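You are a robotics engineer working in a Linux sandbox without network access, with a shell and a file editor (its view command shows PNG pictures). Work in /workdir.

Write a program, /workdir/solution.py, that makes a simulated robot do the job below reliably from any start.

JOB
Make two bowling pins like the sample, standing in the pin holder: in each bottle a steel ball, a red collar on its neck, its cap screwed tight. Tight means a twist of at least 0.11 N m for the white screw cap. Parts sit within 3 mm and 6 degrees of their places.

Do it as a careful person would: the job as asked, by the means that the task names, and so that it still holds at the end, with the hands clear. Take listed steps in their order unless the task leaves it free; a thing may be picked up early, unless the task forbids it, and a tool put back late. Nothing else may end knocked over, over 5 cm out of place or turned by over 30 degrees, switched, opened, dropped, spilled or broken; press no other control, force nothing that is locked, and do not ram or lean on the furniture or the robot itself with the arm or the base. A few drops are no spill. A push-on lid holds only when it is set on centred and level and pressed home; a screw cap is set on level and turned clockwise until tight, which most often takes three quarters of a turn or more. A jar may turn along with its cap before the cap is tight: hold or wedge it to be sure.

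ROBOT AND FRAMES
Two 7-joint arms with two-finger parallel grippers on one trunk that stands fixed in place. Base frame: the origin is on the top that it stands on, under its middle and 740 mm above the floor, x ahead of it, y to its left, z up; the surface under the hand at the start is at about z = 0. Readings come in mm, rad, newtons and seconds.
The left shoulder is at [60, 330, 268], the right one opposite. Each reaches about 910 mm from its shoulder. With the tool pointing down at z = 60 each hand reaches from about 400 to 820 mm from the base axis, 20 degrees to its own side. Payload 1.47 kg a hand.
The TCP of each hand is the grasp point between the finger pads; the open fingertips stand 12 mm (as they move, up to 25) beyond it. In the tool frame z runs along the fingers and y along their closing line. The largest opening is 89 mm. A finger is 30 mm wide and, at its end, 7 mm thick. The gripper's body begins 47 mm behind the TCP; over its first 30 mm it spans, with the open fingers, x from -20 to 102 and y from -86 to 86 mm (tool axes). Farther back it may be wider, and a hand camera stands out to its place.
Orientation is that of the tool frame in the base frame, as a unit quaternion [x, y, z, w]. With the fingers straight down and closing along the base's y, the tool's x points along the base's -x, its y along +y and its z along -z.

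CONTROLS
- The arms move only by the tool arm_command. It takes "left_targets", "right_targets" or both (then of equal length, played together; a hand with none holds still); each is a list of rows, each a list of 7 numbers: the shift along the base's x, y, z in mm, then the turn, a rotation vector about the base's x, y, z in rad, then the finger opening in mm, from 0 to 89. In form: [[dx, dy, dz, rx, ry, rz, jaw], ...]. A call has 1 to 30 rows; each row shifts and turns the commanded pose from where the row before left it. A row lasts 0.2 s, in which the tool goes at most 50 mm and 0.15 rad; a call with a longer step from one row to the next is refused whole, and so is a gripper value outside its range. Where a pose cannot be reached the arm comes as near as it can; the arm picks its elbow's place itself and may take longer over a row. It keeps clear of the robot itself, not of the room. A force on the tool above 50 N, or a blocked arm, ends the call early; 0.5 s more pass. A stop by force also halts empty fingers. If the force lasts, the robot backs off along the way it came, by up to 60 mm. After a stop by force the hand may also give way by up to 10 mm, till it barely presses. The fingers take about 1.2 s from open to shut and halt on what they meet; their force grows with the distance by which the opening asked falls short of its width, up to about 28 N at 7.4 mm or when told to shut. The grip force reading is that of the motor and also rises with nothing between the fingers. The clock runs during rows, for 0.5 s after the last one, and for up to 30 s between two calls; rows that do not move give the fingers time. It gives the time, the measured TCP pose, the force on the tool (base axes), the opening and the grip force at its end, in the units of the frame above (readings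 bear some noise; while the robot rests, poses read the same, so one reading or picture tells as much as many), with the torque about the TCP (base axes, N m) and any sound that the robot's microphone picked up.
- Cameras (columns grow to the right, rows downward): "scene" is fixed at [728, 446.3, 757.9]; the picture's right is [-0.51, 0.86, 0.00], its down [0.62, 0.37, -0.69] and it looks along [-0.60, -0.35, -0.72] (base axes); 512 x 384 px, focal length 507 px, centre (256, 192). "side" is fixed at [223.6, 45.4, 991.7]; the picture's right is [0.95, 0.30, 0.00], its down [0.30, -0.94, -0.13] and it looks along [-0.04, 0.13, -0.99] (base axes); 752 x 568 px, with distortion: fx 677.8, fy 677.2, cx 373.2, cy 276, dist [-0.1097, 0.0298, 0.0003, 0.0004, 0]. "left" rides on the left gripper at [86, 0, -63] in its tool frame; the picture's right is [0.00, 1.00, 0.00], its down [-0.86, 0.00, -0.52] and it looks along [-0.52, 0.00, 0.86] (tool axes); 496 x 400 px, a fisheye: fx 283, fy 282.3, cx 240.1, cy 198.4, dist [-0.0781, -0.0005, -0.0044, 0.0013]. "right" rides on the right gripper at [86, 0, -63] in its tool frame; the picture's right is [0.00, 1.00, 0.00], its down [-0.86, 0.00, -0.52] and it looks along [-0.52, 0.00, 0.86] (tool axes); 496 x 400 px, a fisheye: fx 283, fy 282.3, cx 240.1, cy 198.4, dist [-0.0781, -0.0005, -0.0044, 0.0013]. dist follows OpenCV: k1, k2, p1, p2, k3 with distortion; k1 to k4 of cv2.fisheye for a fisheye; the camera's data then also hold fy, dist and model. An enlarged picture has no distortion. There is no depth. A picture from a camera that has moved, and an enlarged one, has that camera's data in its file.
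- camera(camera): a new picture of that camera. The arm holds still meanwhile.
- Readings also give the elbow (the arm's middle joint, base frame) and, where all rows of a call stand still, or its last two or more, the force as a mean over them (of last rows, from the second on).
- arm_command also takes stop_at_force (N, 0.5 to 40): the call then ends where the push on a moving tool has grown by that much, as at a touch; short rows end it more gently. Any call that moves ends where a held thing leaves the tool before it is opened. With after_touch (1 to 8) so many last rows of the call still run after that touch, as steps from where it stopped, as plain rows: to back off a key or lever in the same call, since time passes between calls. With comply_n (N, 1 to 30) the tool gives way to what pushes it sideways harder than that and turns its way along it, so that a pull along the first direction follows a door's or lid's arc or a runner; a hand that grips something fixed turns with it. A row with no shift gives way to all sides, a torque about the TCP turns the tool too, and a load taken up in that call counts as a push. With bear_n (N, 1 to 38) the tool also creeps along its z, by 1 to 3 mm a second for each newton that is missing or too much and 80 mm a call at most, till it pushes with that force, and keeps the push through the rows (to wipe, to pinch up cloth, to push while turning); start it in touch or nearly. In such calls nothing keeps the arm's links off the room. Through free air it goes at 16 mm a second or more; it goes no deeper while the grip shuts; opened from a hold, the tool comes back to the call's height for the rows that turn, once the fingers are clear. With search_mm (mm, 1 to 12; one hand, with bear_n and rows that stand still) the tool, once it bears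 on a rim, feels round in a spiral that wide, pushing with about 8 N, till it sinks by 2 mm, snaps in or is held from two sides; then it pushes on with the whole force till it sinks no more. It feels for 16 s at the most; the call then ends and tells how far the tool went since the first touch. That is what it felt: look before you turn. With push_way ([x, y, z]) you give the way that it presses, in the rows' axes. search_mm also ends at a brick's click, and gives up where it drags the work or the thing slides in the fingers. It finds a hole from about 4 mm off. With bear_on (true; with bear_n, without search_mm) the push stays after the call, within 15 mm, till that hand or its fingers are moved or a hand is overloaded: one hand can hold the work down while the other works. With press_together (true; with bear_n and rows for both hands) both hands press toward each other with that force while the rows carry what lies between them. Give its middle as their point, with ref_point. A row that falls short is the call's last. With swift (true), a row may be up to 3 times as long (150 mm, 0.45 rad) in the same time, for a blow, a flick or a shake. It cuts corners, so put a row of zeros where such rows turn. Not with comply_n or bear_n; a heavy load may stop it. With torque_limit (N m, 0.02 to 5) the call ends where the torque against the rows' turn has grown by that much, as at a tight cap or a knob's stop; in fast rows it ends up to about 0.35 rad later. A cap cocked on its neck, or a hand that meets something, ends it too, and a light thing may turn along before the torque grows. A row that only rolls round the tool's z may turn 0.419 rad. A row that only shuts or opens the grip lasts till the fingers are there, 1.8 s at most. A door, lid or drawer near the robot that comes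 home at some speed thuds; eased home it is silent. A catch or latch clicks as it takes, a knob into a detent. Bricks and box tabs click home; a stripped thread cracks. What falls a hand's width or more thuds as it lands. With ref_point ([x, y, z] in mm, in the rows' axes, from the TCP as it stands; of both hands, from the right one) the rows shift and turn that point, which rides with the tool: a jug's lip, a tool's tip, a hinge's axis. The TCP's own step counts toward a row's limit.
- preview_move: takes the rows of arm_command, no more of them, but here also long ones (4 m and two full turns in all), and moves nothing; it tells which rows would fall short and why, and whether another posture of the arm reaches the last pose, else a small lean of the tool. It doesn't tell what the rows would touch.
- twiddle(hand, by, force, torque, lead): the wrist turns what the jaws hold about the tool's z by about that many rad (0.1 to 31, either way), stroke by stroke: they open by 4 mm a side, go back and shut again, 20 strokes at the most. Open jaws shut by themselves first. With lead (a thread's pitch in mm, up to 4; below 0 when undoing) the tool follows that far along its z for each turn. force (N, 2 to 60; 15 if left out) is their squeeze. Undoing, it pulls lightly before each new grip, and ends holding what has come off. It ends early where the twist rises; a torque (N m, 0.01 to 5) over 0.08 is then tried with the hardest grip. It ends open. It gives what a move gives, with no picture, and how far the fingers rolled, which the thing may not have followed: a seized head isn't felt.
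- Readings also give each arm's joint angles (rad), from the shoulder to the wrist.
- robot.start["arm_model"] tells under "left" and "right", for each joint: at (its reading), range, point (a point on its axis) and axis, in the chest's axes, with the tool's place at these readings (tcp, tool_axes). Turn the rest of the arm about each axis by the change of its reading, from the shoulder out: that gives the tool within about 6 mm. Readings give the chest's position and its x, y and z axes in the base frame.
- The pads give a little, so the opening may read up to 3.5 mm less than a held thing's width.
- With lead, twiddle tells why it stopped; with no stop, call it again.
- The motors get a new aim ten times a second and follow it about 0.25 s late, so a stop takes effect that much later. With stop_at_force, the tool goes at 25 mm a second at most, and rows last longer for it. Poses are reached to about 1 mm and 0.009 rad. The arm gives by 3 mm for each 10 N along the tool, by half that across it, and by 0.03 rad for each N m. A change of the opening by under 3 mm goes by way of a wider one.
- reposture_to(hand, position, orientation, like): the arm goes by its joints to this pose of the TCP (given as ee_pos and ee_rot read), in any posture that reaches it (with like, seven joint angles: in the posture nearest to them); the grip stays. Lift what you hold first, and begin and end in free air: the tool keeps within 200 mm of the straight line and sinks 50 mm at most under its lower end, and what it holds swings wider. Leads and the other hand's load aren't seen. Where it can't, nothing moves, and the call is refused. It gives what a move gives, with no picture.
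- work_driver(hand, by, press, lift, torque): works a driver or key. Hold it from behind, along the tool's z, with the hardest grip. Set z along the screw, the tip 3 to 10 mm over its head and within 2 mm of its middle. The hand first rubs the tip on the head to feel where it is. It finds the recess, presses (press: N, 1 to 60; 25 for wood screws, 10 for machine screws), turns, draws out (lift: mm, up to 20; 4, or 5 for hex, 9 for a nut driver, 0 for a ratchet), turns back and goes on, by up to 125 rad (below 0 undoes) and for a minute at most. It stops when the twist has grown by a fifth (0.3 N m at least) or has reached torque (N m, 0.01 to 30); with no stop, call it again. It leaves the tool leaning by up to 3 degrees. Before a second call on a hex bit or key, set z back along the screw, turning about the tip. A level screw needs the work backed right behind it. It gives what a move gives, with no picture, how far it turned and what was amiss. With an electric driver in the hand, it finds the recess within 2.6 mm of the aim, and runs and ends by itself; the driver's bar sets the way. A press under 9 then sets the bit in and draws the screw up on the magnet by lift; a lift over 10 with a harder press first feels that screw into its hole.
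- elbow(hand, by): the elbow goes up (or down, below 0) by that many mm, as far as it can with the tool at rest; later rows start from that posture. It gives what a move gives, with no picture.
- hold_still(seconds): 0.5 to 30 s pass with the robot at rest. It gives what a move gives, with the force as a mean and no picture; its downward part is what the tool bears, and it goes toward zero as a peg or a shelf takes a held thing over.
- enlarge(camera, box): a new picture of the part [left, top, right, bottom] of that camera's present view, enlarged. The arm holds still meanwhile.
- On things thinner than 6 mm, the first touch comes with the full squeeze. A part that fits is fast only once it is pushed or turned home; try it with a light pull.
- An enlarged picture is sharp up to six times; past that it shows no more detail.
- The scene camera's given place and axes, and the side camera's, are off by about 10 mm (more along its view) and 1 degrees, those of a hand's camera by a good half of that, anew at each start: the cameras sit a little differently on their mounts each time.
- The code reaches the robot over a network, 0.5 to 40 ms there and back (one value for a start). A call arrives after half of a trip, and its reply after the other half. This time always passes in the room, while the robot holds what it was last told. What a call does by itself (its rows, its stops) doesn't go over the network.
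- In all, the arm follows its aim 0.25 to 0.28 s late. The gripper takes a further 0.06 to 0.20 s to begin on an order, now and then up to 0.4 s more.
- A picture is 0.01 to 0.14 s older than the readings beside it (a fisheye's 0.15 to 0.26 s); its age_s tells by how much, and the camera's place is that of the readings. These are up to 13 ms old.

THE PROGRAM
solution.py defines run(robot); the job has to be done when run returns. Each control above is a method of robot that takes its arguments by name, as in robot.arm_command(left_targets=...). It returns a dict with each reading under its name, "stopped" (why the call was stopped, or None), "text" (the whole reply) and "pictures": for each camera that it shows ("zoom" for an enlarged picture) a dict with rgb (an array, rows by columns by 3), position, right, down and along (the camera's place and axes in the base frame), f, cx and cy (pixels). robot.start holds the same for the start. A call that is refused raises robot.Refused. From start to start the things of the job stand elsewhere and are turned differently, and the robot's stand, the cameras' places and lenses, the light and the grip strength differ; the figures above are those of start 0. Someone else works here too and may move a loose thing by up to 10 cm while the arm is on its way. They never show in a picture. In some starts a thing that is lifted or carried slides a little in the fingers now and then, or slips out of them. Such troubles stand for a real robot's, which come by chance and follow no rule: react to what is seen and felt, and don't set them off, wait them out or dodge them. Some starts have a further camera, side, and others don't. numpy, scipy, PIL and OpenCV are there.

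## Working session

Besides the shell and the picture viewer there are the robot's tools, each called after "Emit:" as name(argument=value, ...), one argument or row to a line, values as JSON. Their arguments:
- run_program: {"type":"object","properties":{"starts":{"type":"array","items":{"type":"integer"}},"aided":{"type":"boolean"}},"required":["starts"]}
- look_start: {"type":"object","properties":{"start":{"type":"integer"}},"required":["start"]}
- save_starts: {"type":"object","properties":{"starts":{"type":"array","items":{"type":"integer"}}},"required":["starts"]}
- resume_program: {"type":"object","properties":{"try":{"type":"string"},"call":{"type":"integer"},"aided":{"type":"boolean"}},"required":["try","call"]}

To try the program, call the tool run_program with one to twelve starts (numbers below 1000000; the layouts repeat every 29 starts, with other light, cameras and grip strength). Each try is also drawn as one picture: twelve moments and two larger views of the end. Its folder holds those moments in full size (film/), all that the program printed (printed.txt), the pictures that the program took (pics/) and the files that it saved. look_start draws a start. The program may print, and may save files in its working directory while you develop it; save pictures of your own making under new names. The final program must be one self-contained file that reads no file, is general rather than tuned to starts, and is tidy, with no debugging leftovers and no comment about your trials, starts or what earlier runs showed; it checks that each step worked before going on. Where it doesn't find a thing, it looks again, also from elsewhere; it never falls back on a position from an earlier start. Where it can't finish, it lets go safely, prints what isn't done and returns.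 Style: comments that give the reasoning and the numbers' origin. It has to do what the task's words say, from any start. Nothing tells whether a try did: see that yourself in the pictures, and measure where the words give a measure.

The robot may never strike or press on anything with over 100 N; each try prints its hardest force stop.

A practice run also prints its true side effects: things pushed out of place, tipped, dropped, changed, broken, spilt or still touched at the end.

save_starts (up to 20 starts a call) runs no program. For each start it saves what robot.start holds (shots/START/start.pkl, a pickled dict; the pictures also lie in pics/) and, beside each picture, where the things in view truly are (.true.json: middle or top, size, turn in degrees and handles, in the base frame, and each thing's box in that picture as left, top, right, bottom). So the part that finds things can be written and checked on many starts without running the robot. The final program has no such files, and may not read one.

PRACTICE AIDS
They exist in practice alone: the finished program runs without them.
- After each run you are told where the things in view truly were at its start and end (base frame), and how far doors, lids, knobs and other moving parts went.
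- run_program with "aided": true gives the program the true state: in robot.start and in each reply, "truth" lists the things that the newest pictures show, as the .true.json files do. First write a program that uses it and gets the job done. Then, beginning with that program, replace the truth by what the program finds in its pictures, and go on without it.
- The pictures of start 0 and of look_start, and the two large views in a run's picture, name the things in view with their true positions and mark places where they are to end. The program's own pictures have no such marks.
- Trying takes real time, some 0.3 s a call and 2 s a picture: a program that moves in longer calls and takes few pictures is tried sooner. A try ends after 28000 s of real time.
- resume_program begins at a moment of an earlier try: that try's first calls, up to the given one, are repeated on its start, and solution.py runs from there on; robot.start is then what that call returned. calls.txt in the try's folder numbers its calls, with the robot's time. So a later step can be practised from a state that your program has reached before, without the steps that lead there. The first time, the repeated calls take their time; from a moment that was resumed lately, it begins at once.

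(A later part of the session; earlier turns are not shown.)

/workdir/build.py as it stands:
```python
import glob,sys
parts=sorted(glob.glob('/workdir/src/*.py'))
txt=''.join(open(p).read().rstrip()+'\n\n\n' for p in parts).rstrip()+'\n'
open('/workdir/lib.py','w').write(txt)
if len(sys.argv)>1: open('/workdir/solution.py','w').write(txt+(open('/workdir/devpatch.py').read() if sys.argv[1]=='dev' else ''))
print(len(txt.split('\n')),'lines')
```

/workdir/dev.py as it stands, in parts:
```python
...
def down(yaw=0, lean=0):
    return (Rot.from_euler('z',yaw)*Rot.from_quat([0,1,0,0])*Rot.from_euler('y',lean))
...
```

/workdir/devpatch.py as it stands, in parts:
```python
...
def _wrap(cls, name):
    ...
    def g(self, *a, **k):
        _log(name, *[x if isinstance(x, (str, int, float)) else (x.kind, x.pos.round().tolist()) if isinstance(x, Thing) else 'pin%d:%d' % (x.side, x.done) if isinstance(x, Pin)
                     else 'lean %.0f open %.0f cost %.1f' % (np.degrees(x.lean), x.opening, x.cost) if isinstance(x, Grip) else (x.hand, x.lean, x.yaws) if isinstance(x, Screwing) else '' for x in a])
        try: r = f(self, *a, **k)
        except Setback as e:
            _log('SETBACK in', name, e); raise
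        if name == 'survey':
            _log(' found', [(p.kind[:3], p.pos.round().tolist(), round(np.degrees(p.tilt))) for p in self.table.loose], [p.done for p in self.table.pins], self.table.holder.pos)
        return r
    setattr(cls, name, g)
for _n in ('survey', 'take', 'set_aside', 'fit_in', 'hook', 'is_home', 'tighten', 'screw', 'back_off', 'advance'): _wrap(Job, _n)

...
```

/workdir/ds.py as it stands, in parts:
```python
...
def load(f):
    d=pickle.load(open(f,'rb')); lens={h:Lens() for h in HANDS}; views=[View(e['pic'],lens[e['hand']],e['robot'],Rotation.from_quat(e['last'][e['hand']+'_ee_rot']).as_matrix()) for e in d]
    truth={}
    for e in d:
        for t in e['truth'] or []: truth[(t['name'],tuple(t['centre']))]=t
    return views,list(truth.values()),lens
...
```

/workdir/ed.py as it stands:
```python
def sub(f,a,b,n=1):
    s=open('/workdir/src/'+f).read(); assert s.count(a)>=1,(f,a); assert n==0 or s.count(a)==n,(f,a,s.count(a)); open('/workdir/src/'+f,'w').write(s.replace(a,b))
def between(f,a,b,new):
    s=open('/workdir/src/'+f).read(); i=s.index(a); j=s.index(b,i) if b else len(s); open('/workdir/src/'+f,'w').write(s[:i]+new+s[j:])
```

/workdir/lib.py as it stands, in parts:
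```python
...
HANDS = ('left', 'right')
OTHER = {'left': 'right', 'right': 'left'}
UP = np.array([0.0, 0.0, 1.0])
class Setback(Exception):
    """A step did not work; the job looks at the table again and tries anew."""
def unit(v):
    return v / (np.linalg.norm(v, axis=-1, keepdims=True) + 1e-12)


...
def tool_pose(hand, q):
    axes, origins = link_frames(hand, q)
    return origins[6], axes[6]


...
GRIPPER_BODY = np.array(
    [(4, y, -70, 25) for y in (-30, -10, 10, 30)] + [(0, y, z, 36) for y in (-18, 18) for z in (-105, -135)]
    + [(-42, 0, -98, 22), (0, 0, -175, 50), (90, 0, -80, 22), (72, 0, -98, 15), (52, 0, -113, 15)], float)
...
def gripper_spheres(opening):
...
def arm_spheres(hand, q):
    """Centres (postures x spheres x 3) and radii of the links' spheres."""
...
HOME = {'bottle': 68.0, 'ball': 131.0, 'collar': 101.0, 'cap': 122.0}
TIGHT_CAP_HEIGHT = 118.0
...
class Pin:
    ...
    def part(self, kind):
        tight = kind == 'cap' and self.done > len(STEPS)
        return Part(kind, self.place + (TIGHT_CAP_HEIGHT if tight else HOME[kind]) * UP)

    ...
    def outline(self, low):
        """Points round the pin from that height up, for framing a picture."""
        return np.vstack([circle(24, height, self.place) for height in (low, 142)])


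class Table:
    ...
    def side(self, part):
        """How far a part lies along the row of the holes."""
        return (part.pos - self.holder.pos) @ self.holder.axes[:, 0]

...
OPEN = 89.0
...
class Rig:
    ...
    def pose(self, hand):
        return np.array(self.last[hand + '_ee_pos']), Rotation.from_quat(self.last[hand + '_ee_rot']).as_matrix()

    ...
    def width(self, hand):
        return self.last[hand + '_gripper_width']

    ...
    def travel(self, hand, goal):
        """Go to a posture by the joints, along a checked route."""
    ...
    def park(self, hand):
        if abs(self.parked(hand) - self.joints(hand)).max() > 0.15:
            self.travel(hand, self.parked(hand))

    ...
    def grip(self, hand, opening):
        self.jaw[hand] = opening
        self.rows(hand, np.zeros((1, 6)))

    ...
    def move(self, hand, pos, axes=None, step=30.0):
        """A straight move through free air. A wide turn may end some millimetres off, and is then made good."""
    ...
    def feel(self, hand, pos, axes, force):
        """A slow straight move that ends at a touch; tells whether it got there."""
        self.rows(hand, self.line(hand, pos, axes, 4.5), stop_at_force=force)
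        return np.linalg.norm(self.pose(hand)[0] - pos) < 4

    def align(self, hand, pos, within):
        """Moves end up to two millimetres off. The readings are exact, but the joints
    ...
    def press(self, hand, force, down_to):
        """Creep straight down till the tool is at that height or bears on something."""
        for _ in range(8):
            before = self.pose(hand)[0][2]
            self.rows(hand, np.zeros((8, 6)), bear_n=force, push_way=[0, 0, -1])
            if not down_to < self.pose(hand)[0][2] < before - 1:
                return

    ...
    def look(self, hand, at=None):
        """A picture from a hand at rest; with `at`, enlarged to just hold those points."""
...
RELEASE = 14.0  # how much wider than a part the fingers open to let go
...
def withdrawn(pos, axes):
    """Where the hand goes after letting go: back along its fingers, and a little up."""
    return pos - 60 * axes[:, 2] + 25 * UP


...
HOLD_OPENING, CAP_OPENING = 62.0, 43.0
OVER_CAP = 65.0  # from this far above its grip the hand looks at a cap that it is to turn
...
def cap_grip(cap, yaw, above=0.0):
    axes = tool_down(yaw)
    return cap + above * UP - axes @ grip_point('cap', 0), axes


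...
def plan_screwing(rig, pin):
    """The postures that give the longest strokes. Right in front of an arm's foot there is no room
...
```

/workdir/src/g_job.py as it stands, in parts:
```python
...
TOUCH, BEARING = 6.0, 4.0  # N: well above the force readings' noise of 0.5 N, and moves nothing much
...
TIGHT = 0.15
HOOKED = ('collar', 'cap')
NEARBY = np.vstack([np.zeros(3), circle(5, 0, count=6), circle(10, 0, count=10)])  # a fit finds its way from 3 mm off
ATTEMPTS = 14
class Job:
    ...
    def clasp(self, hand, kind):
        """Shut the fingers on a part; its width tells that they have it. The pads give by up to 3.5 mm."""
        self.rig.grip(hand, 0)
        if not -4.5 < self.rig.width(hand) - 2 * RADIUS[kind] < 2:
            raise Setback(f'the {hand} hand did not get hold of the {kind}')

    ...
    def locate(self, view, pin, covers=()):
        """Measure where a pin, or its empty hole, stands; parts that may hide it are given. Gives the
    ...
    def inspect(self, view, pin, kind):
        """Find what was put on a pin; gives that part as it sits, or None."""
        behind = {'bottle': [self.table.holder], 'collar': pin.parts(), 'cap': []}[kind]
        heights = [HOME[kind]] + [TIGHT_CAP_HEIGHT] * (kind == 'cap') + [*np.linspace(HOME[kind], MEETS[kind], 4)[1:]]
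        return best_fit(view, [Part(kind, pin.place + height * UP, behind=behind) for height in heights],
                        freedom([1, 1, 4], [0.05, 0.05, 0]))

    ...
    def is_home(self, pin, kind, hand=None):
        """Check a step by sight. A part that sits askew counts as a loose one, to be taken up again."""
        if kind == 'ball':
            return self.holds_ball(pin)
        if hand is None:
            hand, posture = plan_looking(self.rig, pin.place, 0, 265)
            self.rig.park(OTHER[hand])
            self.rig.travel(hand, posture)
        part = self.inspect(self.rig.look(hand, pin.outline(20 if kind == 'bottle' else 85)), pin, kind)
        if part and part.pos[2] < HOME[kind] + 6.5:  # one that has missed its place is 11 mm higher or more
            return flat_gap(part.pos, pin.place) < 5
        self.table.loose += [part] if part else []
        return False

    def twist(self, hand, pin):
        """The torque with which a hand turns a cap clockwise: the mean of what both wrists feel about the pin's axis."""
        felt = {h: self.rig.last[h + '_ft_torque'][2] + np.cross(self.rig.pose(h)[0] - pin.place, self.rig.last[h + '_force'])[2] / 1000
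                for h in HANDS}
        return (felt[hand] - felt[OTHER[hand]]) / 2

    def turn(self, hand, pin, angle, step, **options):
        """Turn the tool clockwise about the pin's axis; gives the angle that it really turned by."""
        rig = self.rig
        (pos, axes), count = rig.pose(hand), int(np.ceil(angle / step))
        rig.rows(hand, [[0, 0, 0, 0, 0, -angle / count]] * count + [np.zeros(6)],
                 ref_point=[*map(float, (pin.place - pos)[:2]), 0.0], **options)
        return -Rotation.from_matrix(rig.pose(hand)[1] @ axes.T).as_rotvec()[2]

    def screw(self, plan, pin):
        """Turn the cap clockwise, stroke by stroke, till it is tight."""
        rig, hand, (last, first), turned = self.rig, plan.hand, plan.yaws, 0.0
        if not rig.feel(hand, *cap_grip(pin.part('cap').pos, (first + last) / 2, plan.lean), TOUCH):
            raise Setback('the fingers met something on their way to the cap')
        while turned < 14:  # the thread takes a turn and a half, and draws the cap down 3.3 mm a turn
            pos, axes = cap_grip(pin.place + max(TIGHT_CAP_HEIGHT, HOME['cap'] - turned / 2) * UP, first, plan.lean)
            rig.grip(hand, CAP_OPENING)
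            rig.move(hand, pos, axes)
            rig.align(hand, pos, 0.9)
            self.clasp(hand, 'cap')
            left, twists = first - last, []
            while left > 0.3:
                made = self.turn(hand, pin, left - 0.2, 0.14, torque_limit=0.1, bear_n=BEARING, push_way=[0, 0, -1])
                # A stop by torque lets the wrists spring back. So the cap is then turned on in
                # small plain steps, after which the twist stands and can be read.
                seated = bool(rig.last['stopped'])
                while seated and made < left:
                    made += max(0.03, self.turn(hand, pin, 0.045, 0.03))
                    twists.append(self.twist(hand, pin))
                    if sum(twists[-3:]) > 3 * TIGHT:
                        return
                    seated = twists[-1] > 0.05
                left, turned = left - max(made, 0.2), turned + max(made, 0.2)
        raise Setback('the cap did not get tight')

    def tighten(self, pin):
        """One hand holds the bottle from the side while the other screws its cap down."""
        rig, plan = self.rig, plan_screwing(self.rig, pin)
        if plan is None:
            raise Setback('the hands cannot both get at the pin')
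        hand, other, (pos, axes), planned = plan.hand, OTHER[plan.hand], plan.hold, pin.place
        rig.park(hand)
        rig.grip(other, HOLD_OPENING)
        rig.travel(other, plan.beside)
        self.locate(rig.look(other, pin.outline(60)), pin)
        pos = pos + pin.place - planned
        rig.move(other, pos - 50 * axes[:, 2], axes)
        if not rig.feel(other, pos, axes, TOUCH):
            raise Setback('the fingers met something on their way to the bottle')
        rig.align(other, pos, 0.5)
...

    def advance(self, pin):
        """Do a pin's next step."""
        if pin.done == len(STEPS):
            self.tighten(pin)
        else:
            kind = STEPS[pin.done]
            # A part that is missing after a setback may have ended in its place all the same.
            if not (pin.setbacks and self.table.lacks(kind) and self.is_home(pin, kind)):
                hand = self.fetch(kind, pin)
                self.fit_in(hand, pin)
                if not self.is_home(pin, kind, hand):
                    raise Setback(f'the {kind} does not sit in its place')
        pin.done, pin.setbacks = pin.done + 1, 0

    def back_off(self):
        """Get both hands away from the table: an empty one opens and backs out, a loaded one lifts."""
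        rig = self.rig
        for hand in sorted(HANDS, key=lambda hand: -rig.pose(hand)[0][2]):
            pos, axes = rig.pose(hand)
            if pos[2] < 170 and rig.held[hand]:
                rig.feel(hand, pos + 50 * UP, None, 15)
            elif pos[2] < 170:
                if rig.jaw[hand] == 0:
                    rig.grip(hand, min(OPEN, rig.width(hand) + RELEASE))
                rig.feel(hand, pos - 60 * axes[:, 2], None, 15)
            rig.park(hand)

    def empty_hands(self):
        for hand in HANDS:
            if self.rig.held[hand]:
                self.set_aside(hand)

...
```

```bash
cd /workdir && cat > /tmp/e.py <<'E'
from ed import *
between('g_job.py','    def screw(self, plan, pin):','    def advance(self, pin):','''    def screw(self, plan, pin):
        """Turn the cap clockwise, stroke by stroke, till it is tight."""
        rig, hand, (last, first), turned = self.rig, plan.hand, plan.yaws, 0.0
        while turned < 14:  # the thread takes a turn and a half, and draws the cap down 3.3 mm a turn
            pos, axes = cap_grip(pin.place + max(TIGHT_CAP_HEIGHT, HOME['cap'] - turned / 2) * UP, first)
            rig.grip(hand, CAP_OPENING)
            rig.move(hand, pos, axes)
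            rig.align(hand, pos, 0.9)
            self.clasp(hand, 'cap')
            left, twists = first - last, []
            while left > 0.3:
                made = self.turn(hand, pin, left - 0.2, 0.14, torque_limit=0.1, bear_n=BEARING, push_way=[0, 0, -1])
                # A stop by torque lets the wrists spring back. So the cap is then turned on in
                # small plain steps, after which the twist stands and can be read.
                seated = bool(rig.last['stopped'])
                while seated and made < left:
                    made += max(0.03, self.turn(hand, pin, 0.045, 0.03))
                    twists.append(self.twist(hand, pin))
                    if sum(twists[-3:]) > 3 * TIGHT:
                        return
                    seated = twists[-1] > 0.05
                left, turned = left - max(made, 0.2), turned + max(made, 0.2)
        raise Setback('the cap did not get tight')

    def visit_cap(self, plan, pin):
        """Come down on a held pin's cap, screw it tight and go up again."""
        rig, hand, yaw = self.rig, plan.hand, np.mean(plan.yaws)
        rig.grip(hand, CAP_OPENING)
        rig.travel(hand, plan.above)
        cap = self.inspect(rig.look(hand, pin.outline(85)), pin, 'cap')
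        if cap is None:
            raise Setback('the cap is no longer on the bottle')
        pin.place = cap.pos * [1, 1, 0]
        if not rig.feel(hand, *cap_grip(pin.part('cap').pos, yaw), TOUCH):
            raise Setback('the fingers met something on their way to the cap')
        self.screw(plan, pin)
        rig.grip(hand, CAP_OPENING)
        rig.move(hand, *cap_grip(pin.part('cap').pos, yaw))
        rig.move(hand, *cap_grip(pin.part('cap').pos, yaw, OVER_CAP), step=15)

    def hold(self, plan, pin):
        """Take a pin's bottle from the side."""
        rig, hand, (pos, axes), planned = self.rig, OTHER[plan.hand], plan.hold, pin.place
        rig.park(plan.hand)
        rig.grip(hand, HOLD_OPENING)
        rig.travel(hand, plan.beside)
        self.locate(rig.look(hand, pin.outline(60)), pin)
        pos = pos + pin.place - planned
        rig.move(hand, pos - 50 * axes[:, 2], axes)
        if not rig.feel(hand, pos, axes, TOUCH):
            raise Setback('the fingers met something on their way to the bottle')
        rig.align(hand, pos, 0.5)
        self.clasp(hand, 'bottle')

    def tighten(self, pin):
        """One hand holds the bottle from the side while the other screws its cap down."""
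        rig, plan = self.rig, plan_screwing(self.rig, pin)
        if plan is None:
            raise Setback('the hands cannot both get at the pin')
        self.hold(plan, pin)
        hand = OTHER[plan.hand]
        (pos, axes), place = rig.pose(hand), pin.place
        for shift in plan.carry:
            rig.feel(hand, pos + shift, axes, 15)
        pin.place = place + (rig.pose(hand)[0] - pos) * [1, 1, 0]
        try:
            self.visit_cap(plan, pin)
        finally:  # tight or not, a pin that was lifted out goes back into its hole
            self.retreat(plan.hand)
            if plan.carry:
                for shift in plan.carry[-2::-1]:
                    rig.feel(hand, pos + shift, axes, 15)
                rig.align(hand, pos + 17 * UP, 0.7)
                rig.press(hand, BEARING, pos[2] + 0.7)
                pin.place = place
        rig.grip(hand, HOLD_OPENING)
        rig.move(hand, pos - 50 * axes[:, 2], step=15)
        rig.move(hand, withdrawn(pos, axes))
        # A cocked cap gets tight too, but stays up. Its height is taken against the bottle's, from the side.
        view = rig.look(hand, pin.outline(60))
        error, cap = self.locate(view, pin) - HOME['bottle'], self.inspect(view, pin, 'cap')
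        if cap is None or error > ASKEW or cap.pos[2] - error > (TIGHT_CAP_HEIGHT + HOME['cap']) / 2:
            raise Setback('the pin is not right down in its hole, or its cap not right down on it')

''')
between('g_job.py','    def back_off(self):','    def empty_hands(self):','''    def retreat(self, hand):
        """Get a hand away from the table: an empty one opens and backs out, a loaded one lifts."""
        rig = self.rig
        pos, axes = rig.pose(hand)
        if pos[2] < 170 and rig.held[hand]:
            rig.feel(hand, pos + 50 * UP, None, 15)
        elif pos[2] < 170:
            if rig.jaw[hand] == 0:
                rig.grip(hand, min(OPEN, rig.width(hand) + RELEASE))
            rig.feel(hand, pos - 60 * axes[:, 2], None, 15)
        rig.park(hand)

    def back_off(self):
        for hand in sorted(HANDS, key=lambda hand: -self.rig.pose(hand)[0][2]):
            self.retreat(hand)

''')
sub('g_job.py',"HOME[kind] + 6.5:  # one that has missed its place is 11 mm higher or more","HOME[kind] + ASKEW:")
sub('g_job.py',"HOOKED = ('collar', 'cap')\n","ASKEW = 6.5  # a part that has missed its place is 11 mm too high or more; heights show up to 3 mm off\nHOOKED = ('collar', 'cap')\n")
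sub('../devpatch.py',"(x.hand, x.lean, x.yaws)","(x.hand, len(x.carry), x.yaws)")
sub('../devpatch.py',"'tighten', 'screw',","'tighten', 'hold', 'screw',")
E
PYTHONPATH=. python3 /tmp/e.py && python3 build.py && grep -h -B3 -A1 "REFUSED" runs/038_start86/log.txt | cut -c1-330 | head -60; grep -c REFUSED runs/03[3-8]*/log.txt | tr '\n' ' '
```

```text
1802 lines
 494  310 #180       arm l 4 {'stop_at_force': 15} [358.6, 483.5, 46.1] F [0.4, -0.8, -0.3] Tz 0.03 0.01 w 35.7 q7 1.086  
 496  312 #181       arm l 4  [357.3, 484.3, 117.2] F [0.3, 0.1, 0.6] Tz -0.04 0.0 w 35.7 q7 1.082  
 496  312 #181 fit_in left pin1:2
 498  312 #182    REFUSED reposture_to it found no way there; nothing moved [ 1.  -0.8 -0.7  2.7  2.7 -1.1  1.7] from [-0.5 -0.3  0.   2.7  0.   0.7  1.1]
 498  312 #183    REFUSED reposture_to it found no way there; nothing moved [ 0.2 -0.5 -0.3  2.7  1.3 -0.2  1.4] from [-0.5 -0.3  0.   2.7  0.   0.7  1.1]
 500  313 #184       rep l 0  [349.4, 407.9, 229.6] F [0.0, 0.2, -1.3] Tz 0.01 0.03 w 35.7 q7 1.075  
 501  313 #185    REFUSED reposture_to it found no way there; nothing moved [ 1.  -0.8 -0.7  2.7  2.7 -1.1  1.7] from [-0.3 -0.6  0.   2.6  0.   1.2  1.1]
 506  316 #186       rep l 0  [510.1, 380.7, 369.8] F [0.7, 0.2, -0.4] Tz -0.01 -0.03 w 35.7 q7 1.367  
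 506  316 #187    REFUSED reposture_to it found no way there; nothing moved [ 1.  -0.8 -0.7  2.7  2.7 -1.1  1.7] from [ 0.3 -0.7 -0.3  2.6  1.4  0.   1.4]
 508  317 #188       rep l 0  [599.0, 391.3, 369.5] F [0.2, -0.3, 0.2] Tz -0.02 -0.02 w 35.7 q7 1.026  
 509  317 #189    REFUSED reposture_to it found no way there; nothing moved [ 1.  -0.8 -0.7  2.7  2.7 -1.1  1.7] from [ 0.7 -0.4 -0.6  2.3  1.7  0.1  1. ]
 509  317 #190    REFUSED reposture_to it found no way there; nothing moved [ 0.8 -0.6 -0.7  2.5  2.2 -0.6  1.4] from [ 0.7 -0.4 -0.6  2.3  1.7  0.1  1. ]
 510  317 #191    REFUSED reposture_to it found no way there; nothing moved [ 1.2 -0.5 -1.1  2.4  2.6 -1.1  1.5] from [ 0.7 -0.4 -0.6  2.3  1.7  0.1  1. ]
 510  317 #192    REFUSED reposture_to it found no way there; nothing moved [ 0.9 -0.4 -0.8  2.3  2.2 -0.5  1.3] from [ 0.7 -0.4 -0.6  2.3  1.7  0.1  1. ]
 511  317 #193    REFUSED reposture_to it found no way there; nothing moved [ 1.3 -0.5 -1.   2.1  2.7 -1.4  1.5] from [ 0.7 -0.4 -0.6  2.3  1.7  0.1  1. ]
 511  317 #194    REFUSED reposture_to it found no way there; nothing moved [ 0.9 -0.4 -0.8  2.2  2.2 -0.7  1.2] from [ 0.7 -0.4 -0.6  2.3  1.7  0.1  1. ]
 511  317 #194 SETBACK in fit_in no free way for the left arm
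 511  317 #194 SETBACK in advance no free way for the left arm
 511  317 #194 back_off
 513  317 #195    REFUSED reposture_to it found no way there; nothing moved [-2.7  0.1  2.   1.9  0.   1.2  1. ] from [ 0.7 -0.4 -0.6  2.3  1.7  0.1  1. ]
 518  320 #196       rep l 0  [613.5, 452.7, 345.1] F [-0.5, 0.2, -0.3] Tz -0.01 -0.02 w 35.7 q7 1.03  
--
 547  333 #205       rep r 0  [405.0, -20.2, 289.7] F [-0.5, -0.6, -0.1] Tz -0.02 0.03 w 50.8 q7 1.381  
 555  336 #207       rep r 0  [264.9, -0.2, 299.5] F [0.0, -0.7, -0.8] Tz 0.03 0.01 w 50.8 q7 2.578  
 561  338 #209       rep r 0  [417.3, -384.2, 330.2] F [-0.3, 1.0, 0.1] Tz 0.02 0.0 w 50.8 q7 2.578  
 562  338 #210    REFUSED reposture_to it found no way there; nothing moved [-1.9 -1.2  0.8  2.5  0.8  1.5 -0.3] from [-2.5  0.1  1.8  1.9 -0.   1.3  1.1]
 562  338 #211    REFUSED reposture_to it found no way there; nothing moved [-2.2 -0.6  1.3  2.2  0.4  1.4  0.4] from [-2.5  0.1  1.8  1.9 -0.   1.3  1.1]
 563  338 #212    REFUSED reposture_to it found no way there; nothing moved [-1.8 -1.3  0.4  2.4  0.6  1.7 -0.3] from [-2.5  0.1  1.8  1.9 -0.   1.3  1.1]
 563  338 #213    REFUSED reposture_to it found no way there; nothing moved [-2.2 -0.6  1.1  2.2  0.3  1.5  0.4] from [-2.5  0.1  1.8  1.9 -0.   1.3  1.1]
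 564  338 #214    REFUSED reposture_to it found no way there; nothing moved [-2.  -1.   0.7  2.1  0.7  1.6 -0.2] from [-2.5  0.1  1.8  1.9 -0.   1.3  1.1]
 564  338 #215    REFUSED reposture_to it found no way there; nothing moved [-2.2 -0.5  1.2  2.   0.3  1.4  0.4] from [-2.5  0.1  1.8  1.9 -0.   1.3  1.1]
 565  338 #216    REFUSED reposture_to it found no way there; nothing moved [-1.6 -0.6  0.   2.6  0.   1.2 -0.3] from [-2.5  0.1  1.8  1.9 -0.   1.3  1.1]
 566  338 #217    REFUSED reposture_to it found no way there; nothing moved [-2.  -0.3  0.9  2.2 -0.   1.2  0.4] from [-2.5  0.1  1.8  1.9 -0.   1.3  1.1]
 567  338 #218    REFUSED reposture_to it found no way there; nothing moved [-1.6 -0.5  0.   2.1  0.   1.6 -0.3] from [-2.5  0.1  1.8  1.9 -0.   1.3  1.1]
 567  338 #219    REFUSED reposture_to it found no way there; nothing moved [-2.  -0.2  0.9  2.  -0.   1.4  0.4] from [-2.5  0.1  1.8  1.9 -0.   1.3  1.1]
 567  338 #219 SETBACK in survey no free way for the left arm
--
 592  350 #228       rep r 0  [249.5, 150.0, 290.0] F [0.0, -0.2, -0.1] Tz -0.02 0.03 w 50.8 q7 -0.483  
 599  353 #230       rep r 0  [229.9, -20.2, 290.1] F [-0.3, 0.5, -1.0] Tz 0.01 -0.03 w 50.8 q7 -2.082  
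 605  355 #232       rep r 0  [417.3, -384.9, 330.1] F [-0.7, 0.8, -0.3] Tz -0.01 0.02 w 50.8 q7 -2.082  
 606  355 #233    REFUSED reposture_to it found no way there; nothing moved [-1.2 -1.   0.4  2.6  0.2  1.3  0.6] from [-2.5  0.1  1.8  1.9 -0.   1.2  1.1]
 607  355 #234    REFUSED reposture_to it found no way there; nothing moved [-1.9 -0.5  1.1  2.2  0.1  1.2  0.9] from [-2.5  0.1  1.8  1.9 -0.   1.2  1.1]
 607  355 #235    REFUSED reposture_to it found no way there; nothing moved [-1.3 -0.6  0.5  2.4  0.1  1.1  0.7] from [-2.5  0.1  1.8  1.9 -0.   1.2  1.1]
 608  355 #236    REFUSED reposture_to it found no way there; nothing moved [-1.9 -0.3  1.2  2.1  0.1  1.2  0.9] from [-2.5  0.1  1.8  1.9 -0.   1.2  1.1]
 608  355 #237    REFUSED reposture_to it found no way there; nothing moved [-1.4 -0.5  0.5  2.   0.1  1.4  0.7] from [-2.5  0.1  1.8  1.9 -0.   1.2  1.1]
 611  357 #238       rep l 0  [382.9, 630.2, 283.7] F [-0.4, -0.5, 0.5] Tz -0.04 0.0 w 35.7 q7 0.92  
runs/036_start10/log.txt:0 runs/036_start11/log.txt:1 runs/036_start13/log.txt:0 runs/036_start14/log.txt:1 runs/036_start2/log.txt:1 runs/036_start4/log.txt:0 runs/036_start6/log.txt:0 runs/036_start9/log.txt:0 runs/038_start74/log.txt:0 runs/038_start77/log.txt:0 runs/038_start79/log.txt:0 runs/038_start80/log.txt:0 runs/038_start81/log.txt:0 runs/038_start82/log.txt:0 runs/038_start85/log.txt:0 runs/038_start86/log.txt:26 
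```

```bash
cd /workdir && cat t40.py; echo ------; cat t41.py; python3 t41.py 2>&1 | head -70 | cut -c1-200
```

```text
from ds import *
def feat(hand,a,b,w):
    q=np.linspace(a,b,25); p,A=tool_pose(hand,q); d=unit(p[-1]-p[0]); L=np.linalg.norm(p[-1]-p[0])
    s=np.clip((p-p[0])@d,0,L); dev=np.linalg.norm(p-p[0]-s[:,None]*d,axis=1).max(); sink=min(p[0,2],p[-1,2])-p[:,2].min()
    sp=Space(hand,gripper_spheres(w),[],np.zeros((0,4)),(-1000,2000)); g=sp.gaps(q)
    c,r=arm_spheres(hand,q); el=link_frames(hand,q)[1][3]
    return np.array([dev,sink,g[:,2].min(),np.hypot(*(p-SHOULDER[hand]).T[:2]).min(),p[:,0].min(),p[:,1].max(),el[:,0].min(),np.degrees(np.arccos(-A[:,2,2].max().clip(-1,1))),abs(b-a).max()])
ok=[];bad=[]
for d in sorted(glob.glob('/workdir/runs/03[0168]*')):
    R=pickle.load(open(d+'/readings.pkl','rb'))
    for a,b in zip(R,R[1:]):
        if b['name']=='reposture_to':
            h=b['args']['hand']; q0,q1,like=np.array(a[h+'_joint angles']),np.array(b[h+'_joint angles']),np.array(b['args']['like'])
            ok.append((h,feat(h,q0,like,a[h+'_gripper_width']),abs(q1-like).max(),q0,like,q1,a[h+'_gripper_width']))
    for l in open(d+'/log.txt'):
        m=re.search(r'#(\d+) +REFUSED reposture_to (.*) \[(.*)\] from \[(.*)\]',l)
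        if m:
            g,f=(np.array(x.split(),float) for x in m.groups()[2:]); a=[r for r in R if r['n']<int(m[1])][-1]
            h=min(HANDS,key=lambda h:abs(a[h+'_joint angles']-f).max()); f=np.array(a[h+'_joint angles'])
            print(d[-11:],h[0],'w%.0f'%a[h+'_gripper_width'],feat(h,f,g,a[h+'_gripper_width']).round(),f.round(1),g)
print('dev sink own minrad xmin ymax elbowx tilt dq')
F=np.array([o[1] for o in ok]); print(len(F)); print(np.percentile(F,[0,1,5,50,95,99,100],axis=0).round())
print('deviation from like',np.percentile([o[2] for o in ok],[50,90,95,99,100]))
pickle.dump(ok,open('/tmp/ok.pkl','wb'))
------
from ds import *
ok=pickle.load(open('/tmp/ok.pkl','rb'))
H=[o for o in ok if o[6]<41 and (abs(o[6]-16)<2 or abs(o[6]-30.5)<1.5 or 35<o[6])]
print(len(H),sum(o[0]=='left' for o in H)); print(np.percentile([o[1] for o in H],[0,5,50,95,100],axis=0).round())
for o in H:
    if o[0]=='left' and (o[1][5]>560 or o[1][7]>44 or min(o[3][0],o[4][0])<-1.8): print('w%.0f'%o[6],o[1].round(),o[3].round(1),o[4].round(1),'%.2f'%o[2])
550 302
[[  0.   0.  33. 138.  24. -20. -93.   0.   0.]
 [  1.   0.  73. 198. 123.  67. -74.   0.   0.]
 [ 12.   0. 131. 345. 260. 246.  27.  15.   1.]
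 [ 90.  10. 131. 576. 369. 637. 133.  45.   3.]
 [247.  85. 131. 723. 599. 656. 283.  76.   5.]]
w36 [ 46.   0.  89. 267. 317. 637. -47.  14.   2.] [-2.5  0.1  1.8  1.9 -0.   1.2 -2.5] [-0.3 -0.6 -0.   2.9 -0.   0.8 -2.4] 0.02
w36 [ 34.   0. 131. 257. 232. 637.  70.  30.   3.] [-2.5  0.1  1.8  1.9 -0.   1.3 -2.5] [-1.1 -0.1  0.1  2.5  0.2  1.2  0.3] 0.01
w37 [ 61.   0. 105. 210. 222. 616. -51.  30.   2.] [ 0.3 -0.6 -0.3  2.7  0.   1.3 -2.6] [-1.4 -0.1  0.1  2.5  0.6  1.  -2.4] 0.09
w37 [ 30.   0. 131. 335. 199. 656.  58.  30.   2.] [-1.3 -0.1 -0.1  2.4  0.5  1.2 -2.4] [-2.7  0.   2.   1.9  0.   1.2 -2.4] 0.17
w37 [  0.   0. 131. 475. 423. 637.  83.   3.   0.] [-2.5  0.1  1.8  1.9 -0.   1.2 -2.4] [-2.7  0.   2.   1.9  0.   1.2 -2.4] 0.16
w37 [ 77.  76. 117. 255. 310. 636. -33.  19.   2.] [-2.5  0.1  1.9  1.9 -0.   1.2 -2.3] [-1.  -1.   0.5  2.5  0.4  1.5 -2.3] 0.09
w37 [ 23.   0. 127. 276. 260. 609.  15.  15.   1.] [-1.2 -0.9  0.5  2.5  0.1  1.3  1.1] [-1.  -0.1 -0.   2.4  0.1  1.   0.3] 0.01
w16 [ 52.   0.  35. 162. 220. 608. -37.  17.   1.] [-1.  -0.1 -0.   2.4  0.1  1.   0.3] [-1.1 -1.2  0.5  2.8  0.5  1.7  0.1] 0.05
w37 [152.  22.  71. 160. 147. 465. 136.  49.   2.] [ 0.6  0.8 -1.6  2.6  0.5  1.6  2.6] [0.6 0.1 0.  1.7 0.  1.3 2.6] 0.03
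w37 [ 43.   0.  90. 175. 219. 257. -27.  45.   1.] [ 0.6  0.1 -0.   1.7 -0.   1.3  2.6] [ 0.6 -0.5  0.3  2.7 -0.3  1.6  2.6] 0.04
w37 [ 17.   0.  89. 174. 219. 343. -34.  45.   2.] [ 0.6 -0.5  0.4  2.7 -0.3  1.6  2.6] [-1.  -0.2  1.2  2.3 -0.1  1.4  2.6] 0.03
w37 [ 11.   0. 131. 308. 368. 477.  48.  34.   1.] [-0.9 -0.4  1.   1.9 -0.1  1.8  2.3] [-1.8 -0.2  1.5  1.9 -0.1  1.6  2.4] 0.02
w37 [ 19.  10. 131. 396. 423. 637.  87.  22.   1.] [-1.8 -0.2  1.5  1.9 -0.1  1.5  2.4] [-2.7  0.   2.   1.9  0.   1.2  2.6] 0.01
w37 [ 18.   0. 131. 417. 423. 637.  87.  13.   1.] [-2.7  0.1  2.   1.9 -0.   1.2  2.6] [-1.8 -0.2  1.5  2.   0.1  1.4  2.6] 0.03
w37 [ 15.   0. 131. 362. 406. 422.  40.  16.   1.] [-1.8 -0.2  1.5  2.   0.1  1.4  2.6] [-0.9 -0.4  1.   2.   0.2  1.6  2.7] 0.02
w37 [ 56.   0. 119. 242. 302. 381. -54.  45.   1.] [ 1.  -1.2 -0.7  2.4 -0.6  1.8 -2. ] [ 0.3  0.2 -0.   2.3  0.6  1.3 -2.7] 0.01
w30 [118.   0. 131. 315. 271. 637.  24.  23.   3.] [ 0.7 -0.3 -0.   2.5  0.4  1.1 -2.2] [-2.7  0.   2.   1.9  0.   1.2 -2.2] 0.16
w30 [  0.   0. 131. 475. 423. 637.  83.   3.   0.] [-2.5  0.1  1.9  1.9 -0.   1.3 -2.2] [-2.7  0.   2.   1.9  0.   1.2 -2.2] 0.16
w30 [  0.   0. 131. 475. 423. 637.  82.   3.   0.] [-2.5  0.1  1.9  1.9 -0.   1.3 -2.2] [-2.7  0.   2.   1.9  0.   1.2 -2.2] 0.16
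w30 [  0.   0. 131. 475. 423. 637.  82.   3.   0.] [-2.5  0.1  1.9  1.9 -0.   1.2 -2.1] [-2.7  0.   2.   1.9  0.   1.2 -2.1] 0.16
w30 [  1.   0. 131. 475. 423. 637.  81.   3.   0.] [-2.5  0.1  1.9  1.9 -0.   1.2 -2.1] [-2.7  0.   2.   1.9  0.   1.2 -2.1] 0.16
w30 [ 78.  76. 118. 255. 310. 637. -33.  20.   2.] [-2.5  0.1  1.9  1.9 -0.   1.2 -2.1] [-1.  -1.   0.5  2.5  0.4  1.5 -2.3] 0.09
w30 [ 87.  84. 127. 276. 260. 637.  15.  23.   2.] [-1.2 -0.9  0.5  2.5  0.1  1.3  1.1] [-2.7  0.   2.   1.9  0.   1.2  1.1] 0.13
w40 [ 16.  10. 131. 357. 369. 151. 207.  49.   2.] [0.4 0.4 0.  1.8 0.1 1.1 0.5] [-0.1  0.5  0.5  1.9  0.1  1.6 -1. ] 0.02
w40 [ 12.   0. 129. 256. 282. 202. 242.  75.   2.] [-0.1  0.5  0.5  1.9  0.1  1.6 -1.1] [-0.6  0.6  1.   2.   0.1  2.  -2.6] 0.01
w40 [  2.   0. 129. 256. 282. 203. 244.  75.   0.] [-0.6  0.6  1.   2.   0.1  2.  -2.6] [-0.5  0.8  0.9  2.  -0.   1.8 -2.6] 0.01
w36 [ 78.   0.  79. 169. 205. 637. -52.  45.   3.] [-2.5  0.1  1.8  1.9 -0.   1.2 -1.6] [ 0.9 -0.7 -1.5  2.6 -0.4  1.5 -2.5] 0.00
w40 [ 16.  11. 131. 350. 371. 170. 208.  49.   1.] [0.4 0.4 0.  1.9 0.1 1.2 0.3] [-0.1  0.5  0.5  1.9  0.1  1.6 -1.1] 0.01
w40 [ 12.   0. 129. 256. 283. 204. 243.  75.   1.] [-0.1  0.5  0.5  1.9  0.1  1.6 -1.2] [-0.6  0.6  1.   2.   0.1  2.  -2.6] 0.01
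w40 [  2.   0. 129. 256. 283. 204. 244.  75.   0.] [-0.6  0.6  1.   2.   0.1  2.  -2.6] [-0.5  0.8  0.9  2.  -0.   1.8 -2.6] 0.01
w36 [  1.   0. 117. 310. 343. 205. 283.  75.   0.] [-0.4  0.9  0.8  1.7 -0.   2.  -2.5] [-0.5  0.8  0.9  1.7  0.   2.1 -2.5] 0.00
w36 [ 45.  10.  95. 271. 325. 349. -34.  75.   1.] [-0.5  0.8  0.9  1.7  0.   2.1 -2.5] [-0.1 -0.5  0.   2.8  0.   0.8 -2.5] 0.00
w30 [ 93.   0. 131. 318. 319. 637.  40.  23.   3.] [ 0.5 -0.3 -0.1  2.5  0.3  1.2 -2.4] [-2.7  0.   2.   1.9  0.   1.2 -2.4] 0.17
w30 [  0.   0. 131. 475. 423. 637.  83.   3.   0.] [-2.5  0.1  1.8  1.9 -0.   1.3 -2.3] [-2.7  0.   2.   1.9  0.   1.2 -2.3] 0.17
w30 [ 75.  73. 118. 255. 310. 636. -33.  19.   2.] [-2.5  0.1  1.8  1.9 -0.   1.3 -2.3] [-1.  -1.   0.5  2.5  0.4  1.5 -2.3] 0.09
w30 [138.   0. 131. 318. 242. 637.  39.  23.   4.] [ 1.1 -0.3  0.   2.5 -0.3  1.2  2.4] [-2.7  0.   2.   1.9  0.   1.2  2.4] 0.13
w30 [ 77.  61. 128. 272. 320. 636. -45.  21.   2.] [-2.6  0.1  1.9  1.9 -0.   1.3  2.4] [-0.7 -0.7  0.8  2.3  0.3  1.7  2.5] 0.01
w30 [ 93.   0. 131. 317. 317. 637.  39.  23.   3.] [ 0.5 -0.3 -0.1  2.5  0.3  1.2 -2.4] [-2.7  0.   2.   1.9  0.   1.2 -2.4] 0.16
w30 [  0.   0. 131. 475. 423. 637.  83.   3.   0.] [-2.5  0.1  1.8  1.9 -0.   1.3 -2.3] [-2.7  0.   2.   1.9  0.   1.2 -2.3] 0.16
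w30 [ 48.  43. 131. 313. 340. 637.  -8.  16.   2.] [-2.5  0.1  1.8  1.9 -0.   1.3 -2.3] [-0.4 -0.4 -0.   2.3 -0.1  1.4 -0.4] 0.01
w30 [ 93.   0. 131. 317. 317. 637.  37.  23.   3.] [ 0.5 -0.3 -0.1  2.5  0.3  1.2 -2.4] [-2.7  0.   2.   1.9  0.   1.2 -2.4] 0.16
w30 [  0.   0. 131. 475. 423. 637.  83.   3.   0.] [-2.5  0.1  1.9  1.9 -0.   1.3 -2.3] [-2.7  0.   2.   1.9  0.   1.2 -2.3] 0.16
w30 [ 77.  75. 118. 255. 310. 637. -33.  19.   2.] [-2.5  0.1  1.9  1.9 -0.   1.3 -2.3] [-1.  -1.   0.5  2.5  0.4  1.5 -2.3] 0.10
w40 [ 17.  10. 131. 348. 325. 104. 188.  48.   2.] [0.5 0.3 0.  1.9 0.2 1.1 0.7] [-0.   0.4  0.5  2.   0.2  1.5 -0.9] 0.01
w40 [ 11.   0. 112. 247. 232. 152. 224.  75.   2.] [-0.   0.4  0.5  2.   0.2  1.5 -1. ] [-0.6  0.5  1.   2.1  0.2  1.9 -2.5] 0.01
w40 [  2.   0. 112. 247. 231. 152. 228.  75.   0.] [-0.6  0.5  1.   2.1  0.2  1.8 -2.5] [-0.5  0.7  0.9  2.2  0.1  1.7 -2.5] 0.01
w30 [ 92.   0. 131. 319. 320. 637.  38.  23.   3.] [ 0.4 -0.3  0.   2.5  0.3  1.2 -2.4] [-2.7  0.   2.   1.9  0.   1.2 -2.4] 0.15
w30 [  0.   0. 131. 475. 423. 637.  83.   3.   0.] [-2.5  0.1  1.9  1.9 -0.   1.3 -2.4] [-2.7  0.   2.   1.9  0.   1.2 -2.4] 0.15
w30 [  0.   0. 131. 475. 423. 637.  82.   3.   0.] [-2.5  0.1  1.9  1.9 -0.   1.2 -2.3] [-2.7  0.   2.   1.9  0.   1.2 -2.3] 0.15
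w30 [ 78.  77. 118. 255. 310. 636. -33.  20.   2.] [-2.5  0.1  1.9  1.9 -0.   1.2 -2.3] [-1.  -1.   0.5  2.5  0.4  1.5 -2.3] 0.09
w30 [ 86.  84. 128. 276. 259. 637.  17.  23.   2.] [-1.2 -0.9  0.5  2.5  0.1  1.3  1.1] [-2.7  0.   2.   1.9  0.   1.2  1.1] 0.11
w30 [128.   0. 131. 340. 276. 637.  74.  23.   4.] [ 0.8 -0.1 -0.1  2.3  0.3  1.3 -2.5] [-2.7  0.   2.   1.9  0.   1.2 -2.5] 0.15
w30 [  0.   0. 131. 475. 423. 637.  83.   3.   0.] [-2.6  0.1  1.9  1.9 -0.   1.3 -2.5] [-2.7  0.   2.   1.9  0.   1.2 -2.5] 0.15
w30 [ 77.  75. 118. 255. 310. 637. -33.  19.   2.] [-2.5  0.1  1.9  1.9 -0.   1.2 -2.5] [-1.  -1.   0.5  2.5  0.4  1.5 -2.3] 0.10
w30 [ 87.  85. 127. 276. 260. 637.  16.  24.   2.] [-1.2 -0.9  0.5  2.5  0.1  1.3  1.1] [-2.7  0.   2.   1.9  0.   1.2  1.1] 0.13
w30 [ 85.  82. 118. 276. 260. 637. -10.  19.   2.] [-2.6  0.1  1.9  1.9 -0.   1.2  1.1] [-1.2 -1.   0.3  2.6  0.3  1.2  0.1] 0.03
w30 [173.   0. 131. 337. 192. 637.  56.  23.   4.] [ 1.2 -0.1  0.1  2.4 -0.3  1.2  2.5] [-2.7  0.   2.   1.9  0.   1.2  2.5] 0.18
w30 [  0.   0. 131. 475. 423. 637.  83.   3.   0.] [-2.5  0.1  1.8  1.9 -0.   1.3  2.5] [-2.7  0.   2.   1.9  0.   1.2  2.5] 0.18
w30 [ 79.  77. 120. 276. 260. 638.  -1.  21.   2.] [-2.5  0.1  1.8  1.9 -0.   1.3  2.5] [-1.2 -1.   0.4  2.6  0.2  1.3  0.6] 0.04
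w30 [129.   0. 131. 339. 274. 637.  71.  23.   3.] [ 0.8 -0.1 -0.   2.3  0.3  1.3 -2.5] [-2.7  0.   2.   1.9  0.   1.2 -2.5] 0.16
w30 [  0.   0. 131. 475. 423. 637.  81.   3.   0.] [-2.5  0.1  1.9  1.9 -0.   1.2 -2.5] [-2.7  0.   2.   1.9  0.   1.2 -2.5] 0.16
w30 [ 77.  75. 118. 255. 310. 637. -33.  19.   2.] [-2.5  0.1  1.9  1.9 -0.   1.2 -2.5] [-1.  -1.   0.5  2.5  0.4  1.5 -2.3] 0.09
w30 [ 87.  84. 127. 276. 260. 637.  16.  23.   2.] [-1.2 -0.9  0.5  2.5  0.1  1.3  1.1] [-2.7  0.   2.   1.9  0.   1.2  1.1] 0.13
w16 [  1.   0.  37. 168. 215. 428.  20.  45.   0.] [-2.   0.8  1.6  2.6 -0.6  1.6 -2.5] [-1.6  0.8  1.4  2.2 -0.6  1.7 -2.6] 0.01
```

```bash
cd /workdir && cat > t43.py <<'E'
from ds import *
def feat(hand,a,b,w):
    q=np.linspace(a,b,120); p,A=tool_pose(hand,q); g=gripper_spheres(w); n=len(GRIPPER_BODY)
    c=g[:,:3]@A.transpose(0,2,1)+p[:,None]; at=p[0]+A[0]@[0,0,12]
    d=np.linalg.norm(c-at,axis=2)-g[:,3]; ca,r=arm_spheres(hand,q); da=np.linalg.norm(ca-at,axis=2)-r
    tl=np.degrees(np.arccos(np.clip((A@A[0].T)[:,2,2],-1,1))).max()
    dirn=unit(p[3]-p[0])@A[0]
    return np.r_[d[:,:-n].min(),d[:,-n:].min(),da.min(),tl,dirn*10]
rows=[]
for d in sorted(glob.glob('/workdir/runs/03[01268]*')):
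    if not os.path.exists(d+'/readings.pkl'): continue
    R=pickle.load(open(d+'/readings.pkl','rb'))
    for a,b in zip(R,R[1:]):
        if b['name']=='reposture_to':
            h=b['args']['hand']; w=a[h+'_gripper_width']
            if a[h+'_gripper_force']>15: rows.append(('ok',h[0],round(w),feat(h,np.array(a[h+'_joint angles']),np.array(b[h+'_joint angles']),w)))
    for l in open(d+'/log.txt'):
        m=re.search(r'#(\d+) +REFUSED reposture_to (.*) \[(.*)\] from \[(.*)\]',l)
        if m:
            g,f=(np.array(x.split(),float) for x in m.groups()[2:]); a=[r for r in R if r['n']<int(m[1])][-1]
            h=min(HANDS,key=lambda h:abs(a[h+'_joint angles']-f).max()); f=np.array(a[h+'_joint angles']); w=a[h+'_gripper_width']
            rows.append(('NO',h[0],round(w),feat(h,f,g,w))); print(d[-11:],h[0],round(w),rows[-1][3].round())
print('finger body link tilt dir')
for h in 'lr':
  for lo,hi in ((10,20),(28,33),(34,38),(38.5,42)):
    F=np.array([r[3] for r in rows if r[0]=='ok' and r[1]==h and lo<=r[2]<=hi])
    if len(F): print(h,lo,len(F),np.percentile(F[:,:4],[0,10,50,100],axis=0).round().T.tolist())
E
python3 t43.py
```

```text
030_start12 l 37 [-0. 58. 88. 52.  2. 10. -1.]
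030_start12 l 37 [ -0.  57. 159.  41.  -0.  10.   0.]
030_start12 l 37 [ -6.  34. 137.  41.  -3.   8.   5.]
030_start12 l 37 [ -1.  24. 126.  27.  -1.  -8.   6.]
030_start12 l 37 [ -2.  25. 126.  25.  -1.  -8.   6.]
030_start12 l 37 [ -3.  41. 146.  18.  -3.  -9.   4.]
/030_start8 l 40 [12. 10. 98. 91. -6. -5.  6.]
/031_start2 l 40 [18. 29. 86. 92. -7. -3.  6.]
031_start20 l 40 [  9.   9. 112.  88.  -5.  -7.   6.]
036_start11 l 16 [ 6. 10. 87. 27.  5. -1.  9.]
036_start14 l 16 [ -1.  52. 113.  37.  -4.   9.   0.]
/036_start2 l 39 [18. 28. 84. 91. -7. -3.  7.]
038_start86 l 36 [  1.  58. 159.  56.  -3.   9.  -4.]
038_start86 l 36 [ -0.  58. 159.  55.  -3.   9.  -4.]
038_start86 l 36 [ -3.  28. 131.  68.  -4.   9.  -2.]
038_start86 l 36 [  6.  58. 159.  73.   8.   5.  -2.]
038_start86 l 36 [ 16.  58. 159.  73.   9.   0.  -4.]
038_start86 l 36 [ 12.  58. 159.  44.   9.   3.  -4.]
038_start86 l 36 [  8.  58. 159.  66.   9.   5.  -2.]
038_start86 l 36 [  9.  58. 159.  37.   9.   5.  -2.]
038_start86 l 36 [ -3.  58. 159.  66.   4.   8.  -4.]
038_start86 l 36 [ -1.  58. 159.  31.   5.   8.  -3.]
038_start86 l 36 [  8.  55. 150.  64.  -8.   5.  -2.]
038_start86 l 36 [  3. -10.  69.  18.  -2.  -4.   9.]
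038_start86 l 36 [ 3. -9. 71. 18. -2. -4.  9.]
038_start86 l 36 [ -8.   5. 101.  21.   1.  -6.   8.]
038_start86 l 36 [-7.  6. 97. 21.  1. -6.  8.]
038_start86 l 36 [ -6.  18. 122.  18.   1.  -6.   8.]
038_start86 l 36 [ -3.  22. 126.  12.   2.  -6.   8.]
038_start86 l 36 [ -1.  25. 113.  17.   4.  -6.   7.]
038_start86 l 36 [  0.  26. 117.  16.   5.  -6.   7.]
038_start86 l 36 [  2.  44. 143.  15.   6.  -7.   4.]
038_start86 l 36 [  1.  43. 141.  13.   6.  -7.   5.]
038_start86 l 36 [ 4. -7. 82. 24. -2. -4.  9.]
038_start86 l 36 [ 0. -9. 96. 23. -1. -3.  9.]
038_start86 l 36 [ 4. -9. 94. 17. -1. -3.  9.]
038_start86 l 36 [ 12.  12. 110.  14.  -3.  -2.   9.]
038_start86 l 36 [ -4.  35. 138.  15.   2.  -5.   9.]
finger body link tilt dir
l 10 37 [[-4.0, -2.0, 1.0, 8.0], [10.0, 54.0, 58.0, 58.0], [85.0, 124.0, 159.0, 159.0], [0.0, 0.0, 0.0, 37.0]]
l 28 27 [[-5.0, -1.0, 8.0, 15.0], [21.0, 58.0, 58.0, 58.0], [97.0, 150.0, 159.0, 159.0], [0.0, 0.0, 2.0, 23.0]]
l 34 62 [[-6.0, -3.0, 9.0, 18.0], [-3.0, 42.0, 58.0, 58.0], [29.0, 125.0, 159.0, 159.0], [0.0, 0.0, 3.0, 67.0]]
l 38.5 37 [[-3.0, -2.0, 13.0, 20.0], [-3.0, 19.0, 55.0, 58.0], [84.0, 91.0, 154.0, 159.0], [0.0, 0.0, 0.0, 89.0]]
r 10 42 [[-3.0, -2.0, 3.0, 8.0], [17.0, 57.0, 58.0, 58.0], [71.0, 159.0, 159.0, 159.0], [0.0, 0.0, 0.0, 30.0]]
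r 28 42 [[-3.0, -1.0, 8.0, 15.0], [15.0, 56.0, 58.0, 58.0], [107.0, 158.0, 159.0, 159.0], [0.0, 0.0, 0.0, 20.0]]
r 34 48 [[-6.0, -0.0, 13.0, 18.0], [-9.0, 52.0, 58.0, 58.0], [89.0, 156.0, 159.0, 159.0], [0.0, 0.0, 0.0, 18.0]]
r 38.5 24 [[-5.0, -3.0, 4.0, 18.0], [-2.0, 51.0, 55.0, 58.0], [55.0, 149.0, 157.0, 159.0], [0.0, 0.0, 0.0, 1.0]]
```

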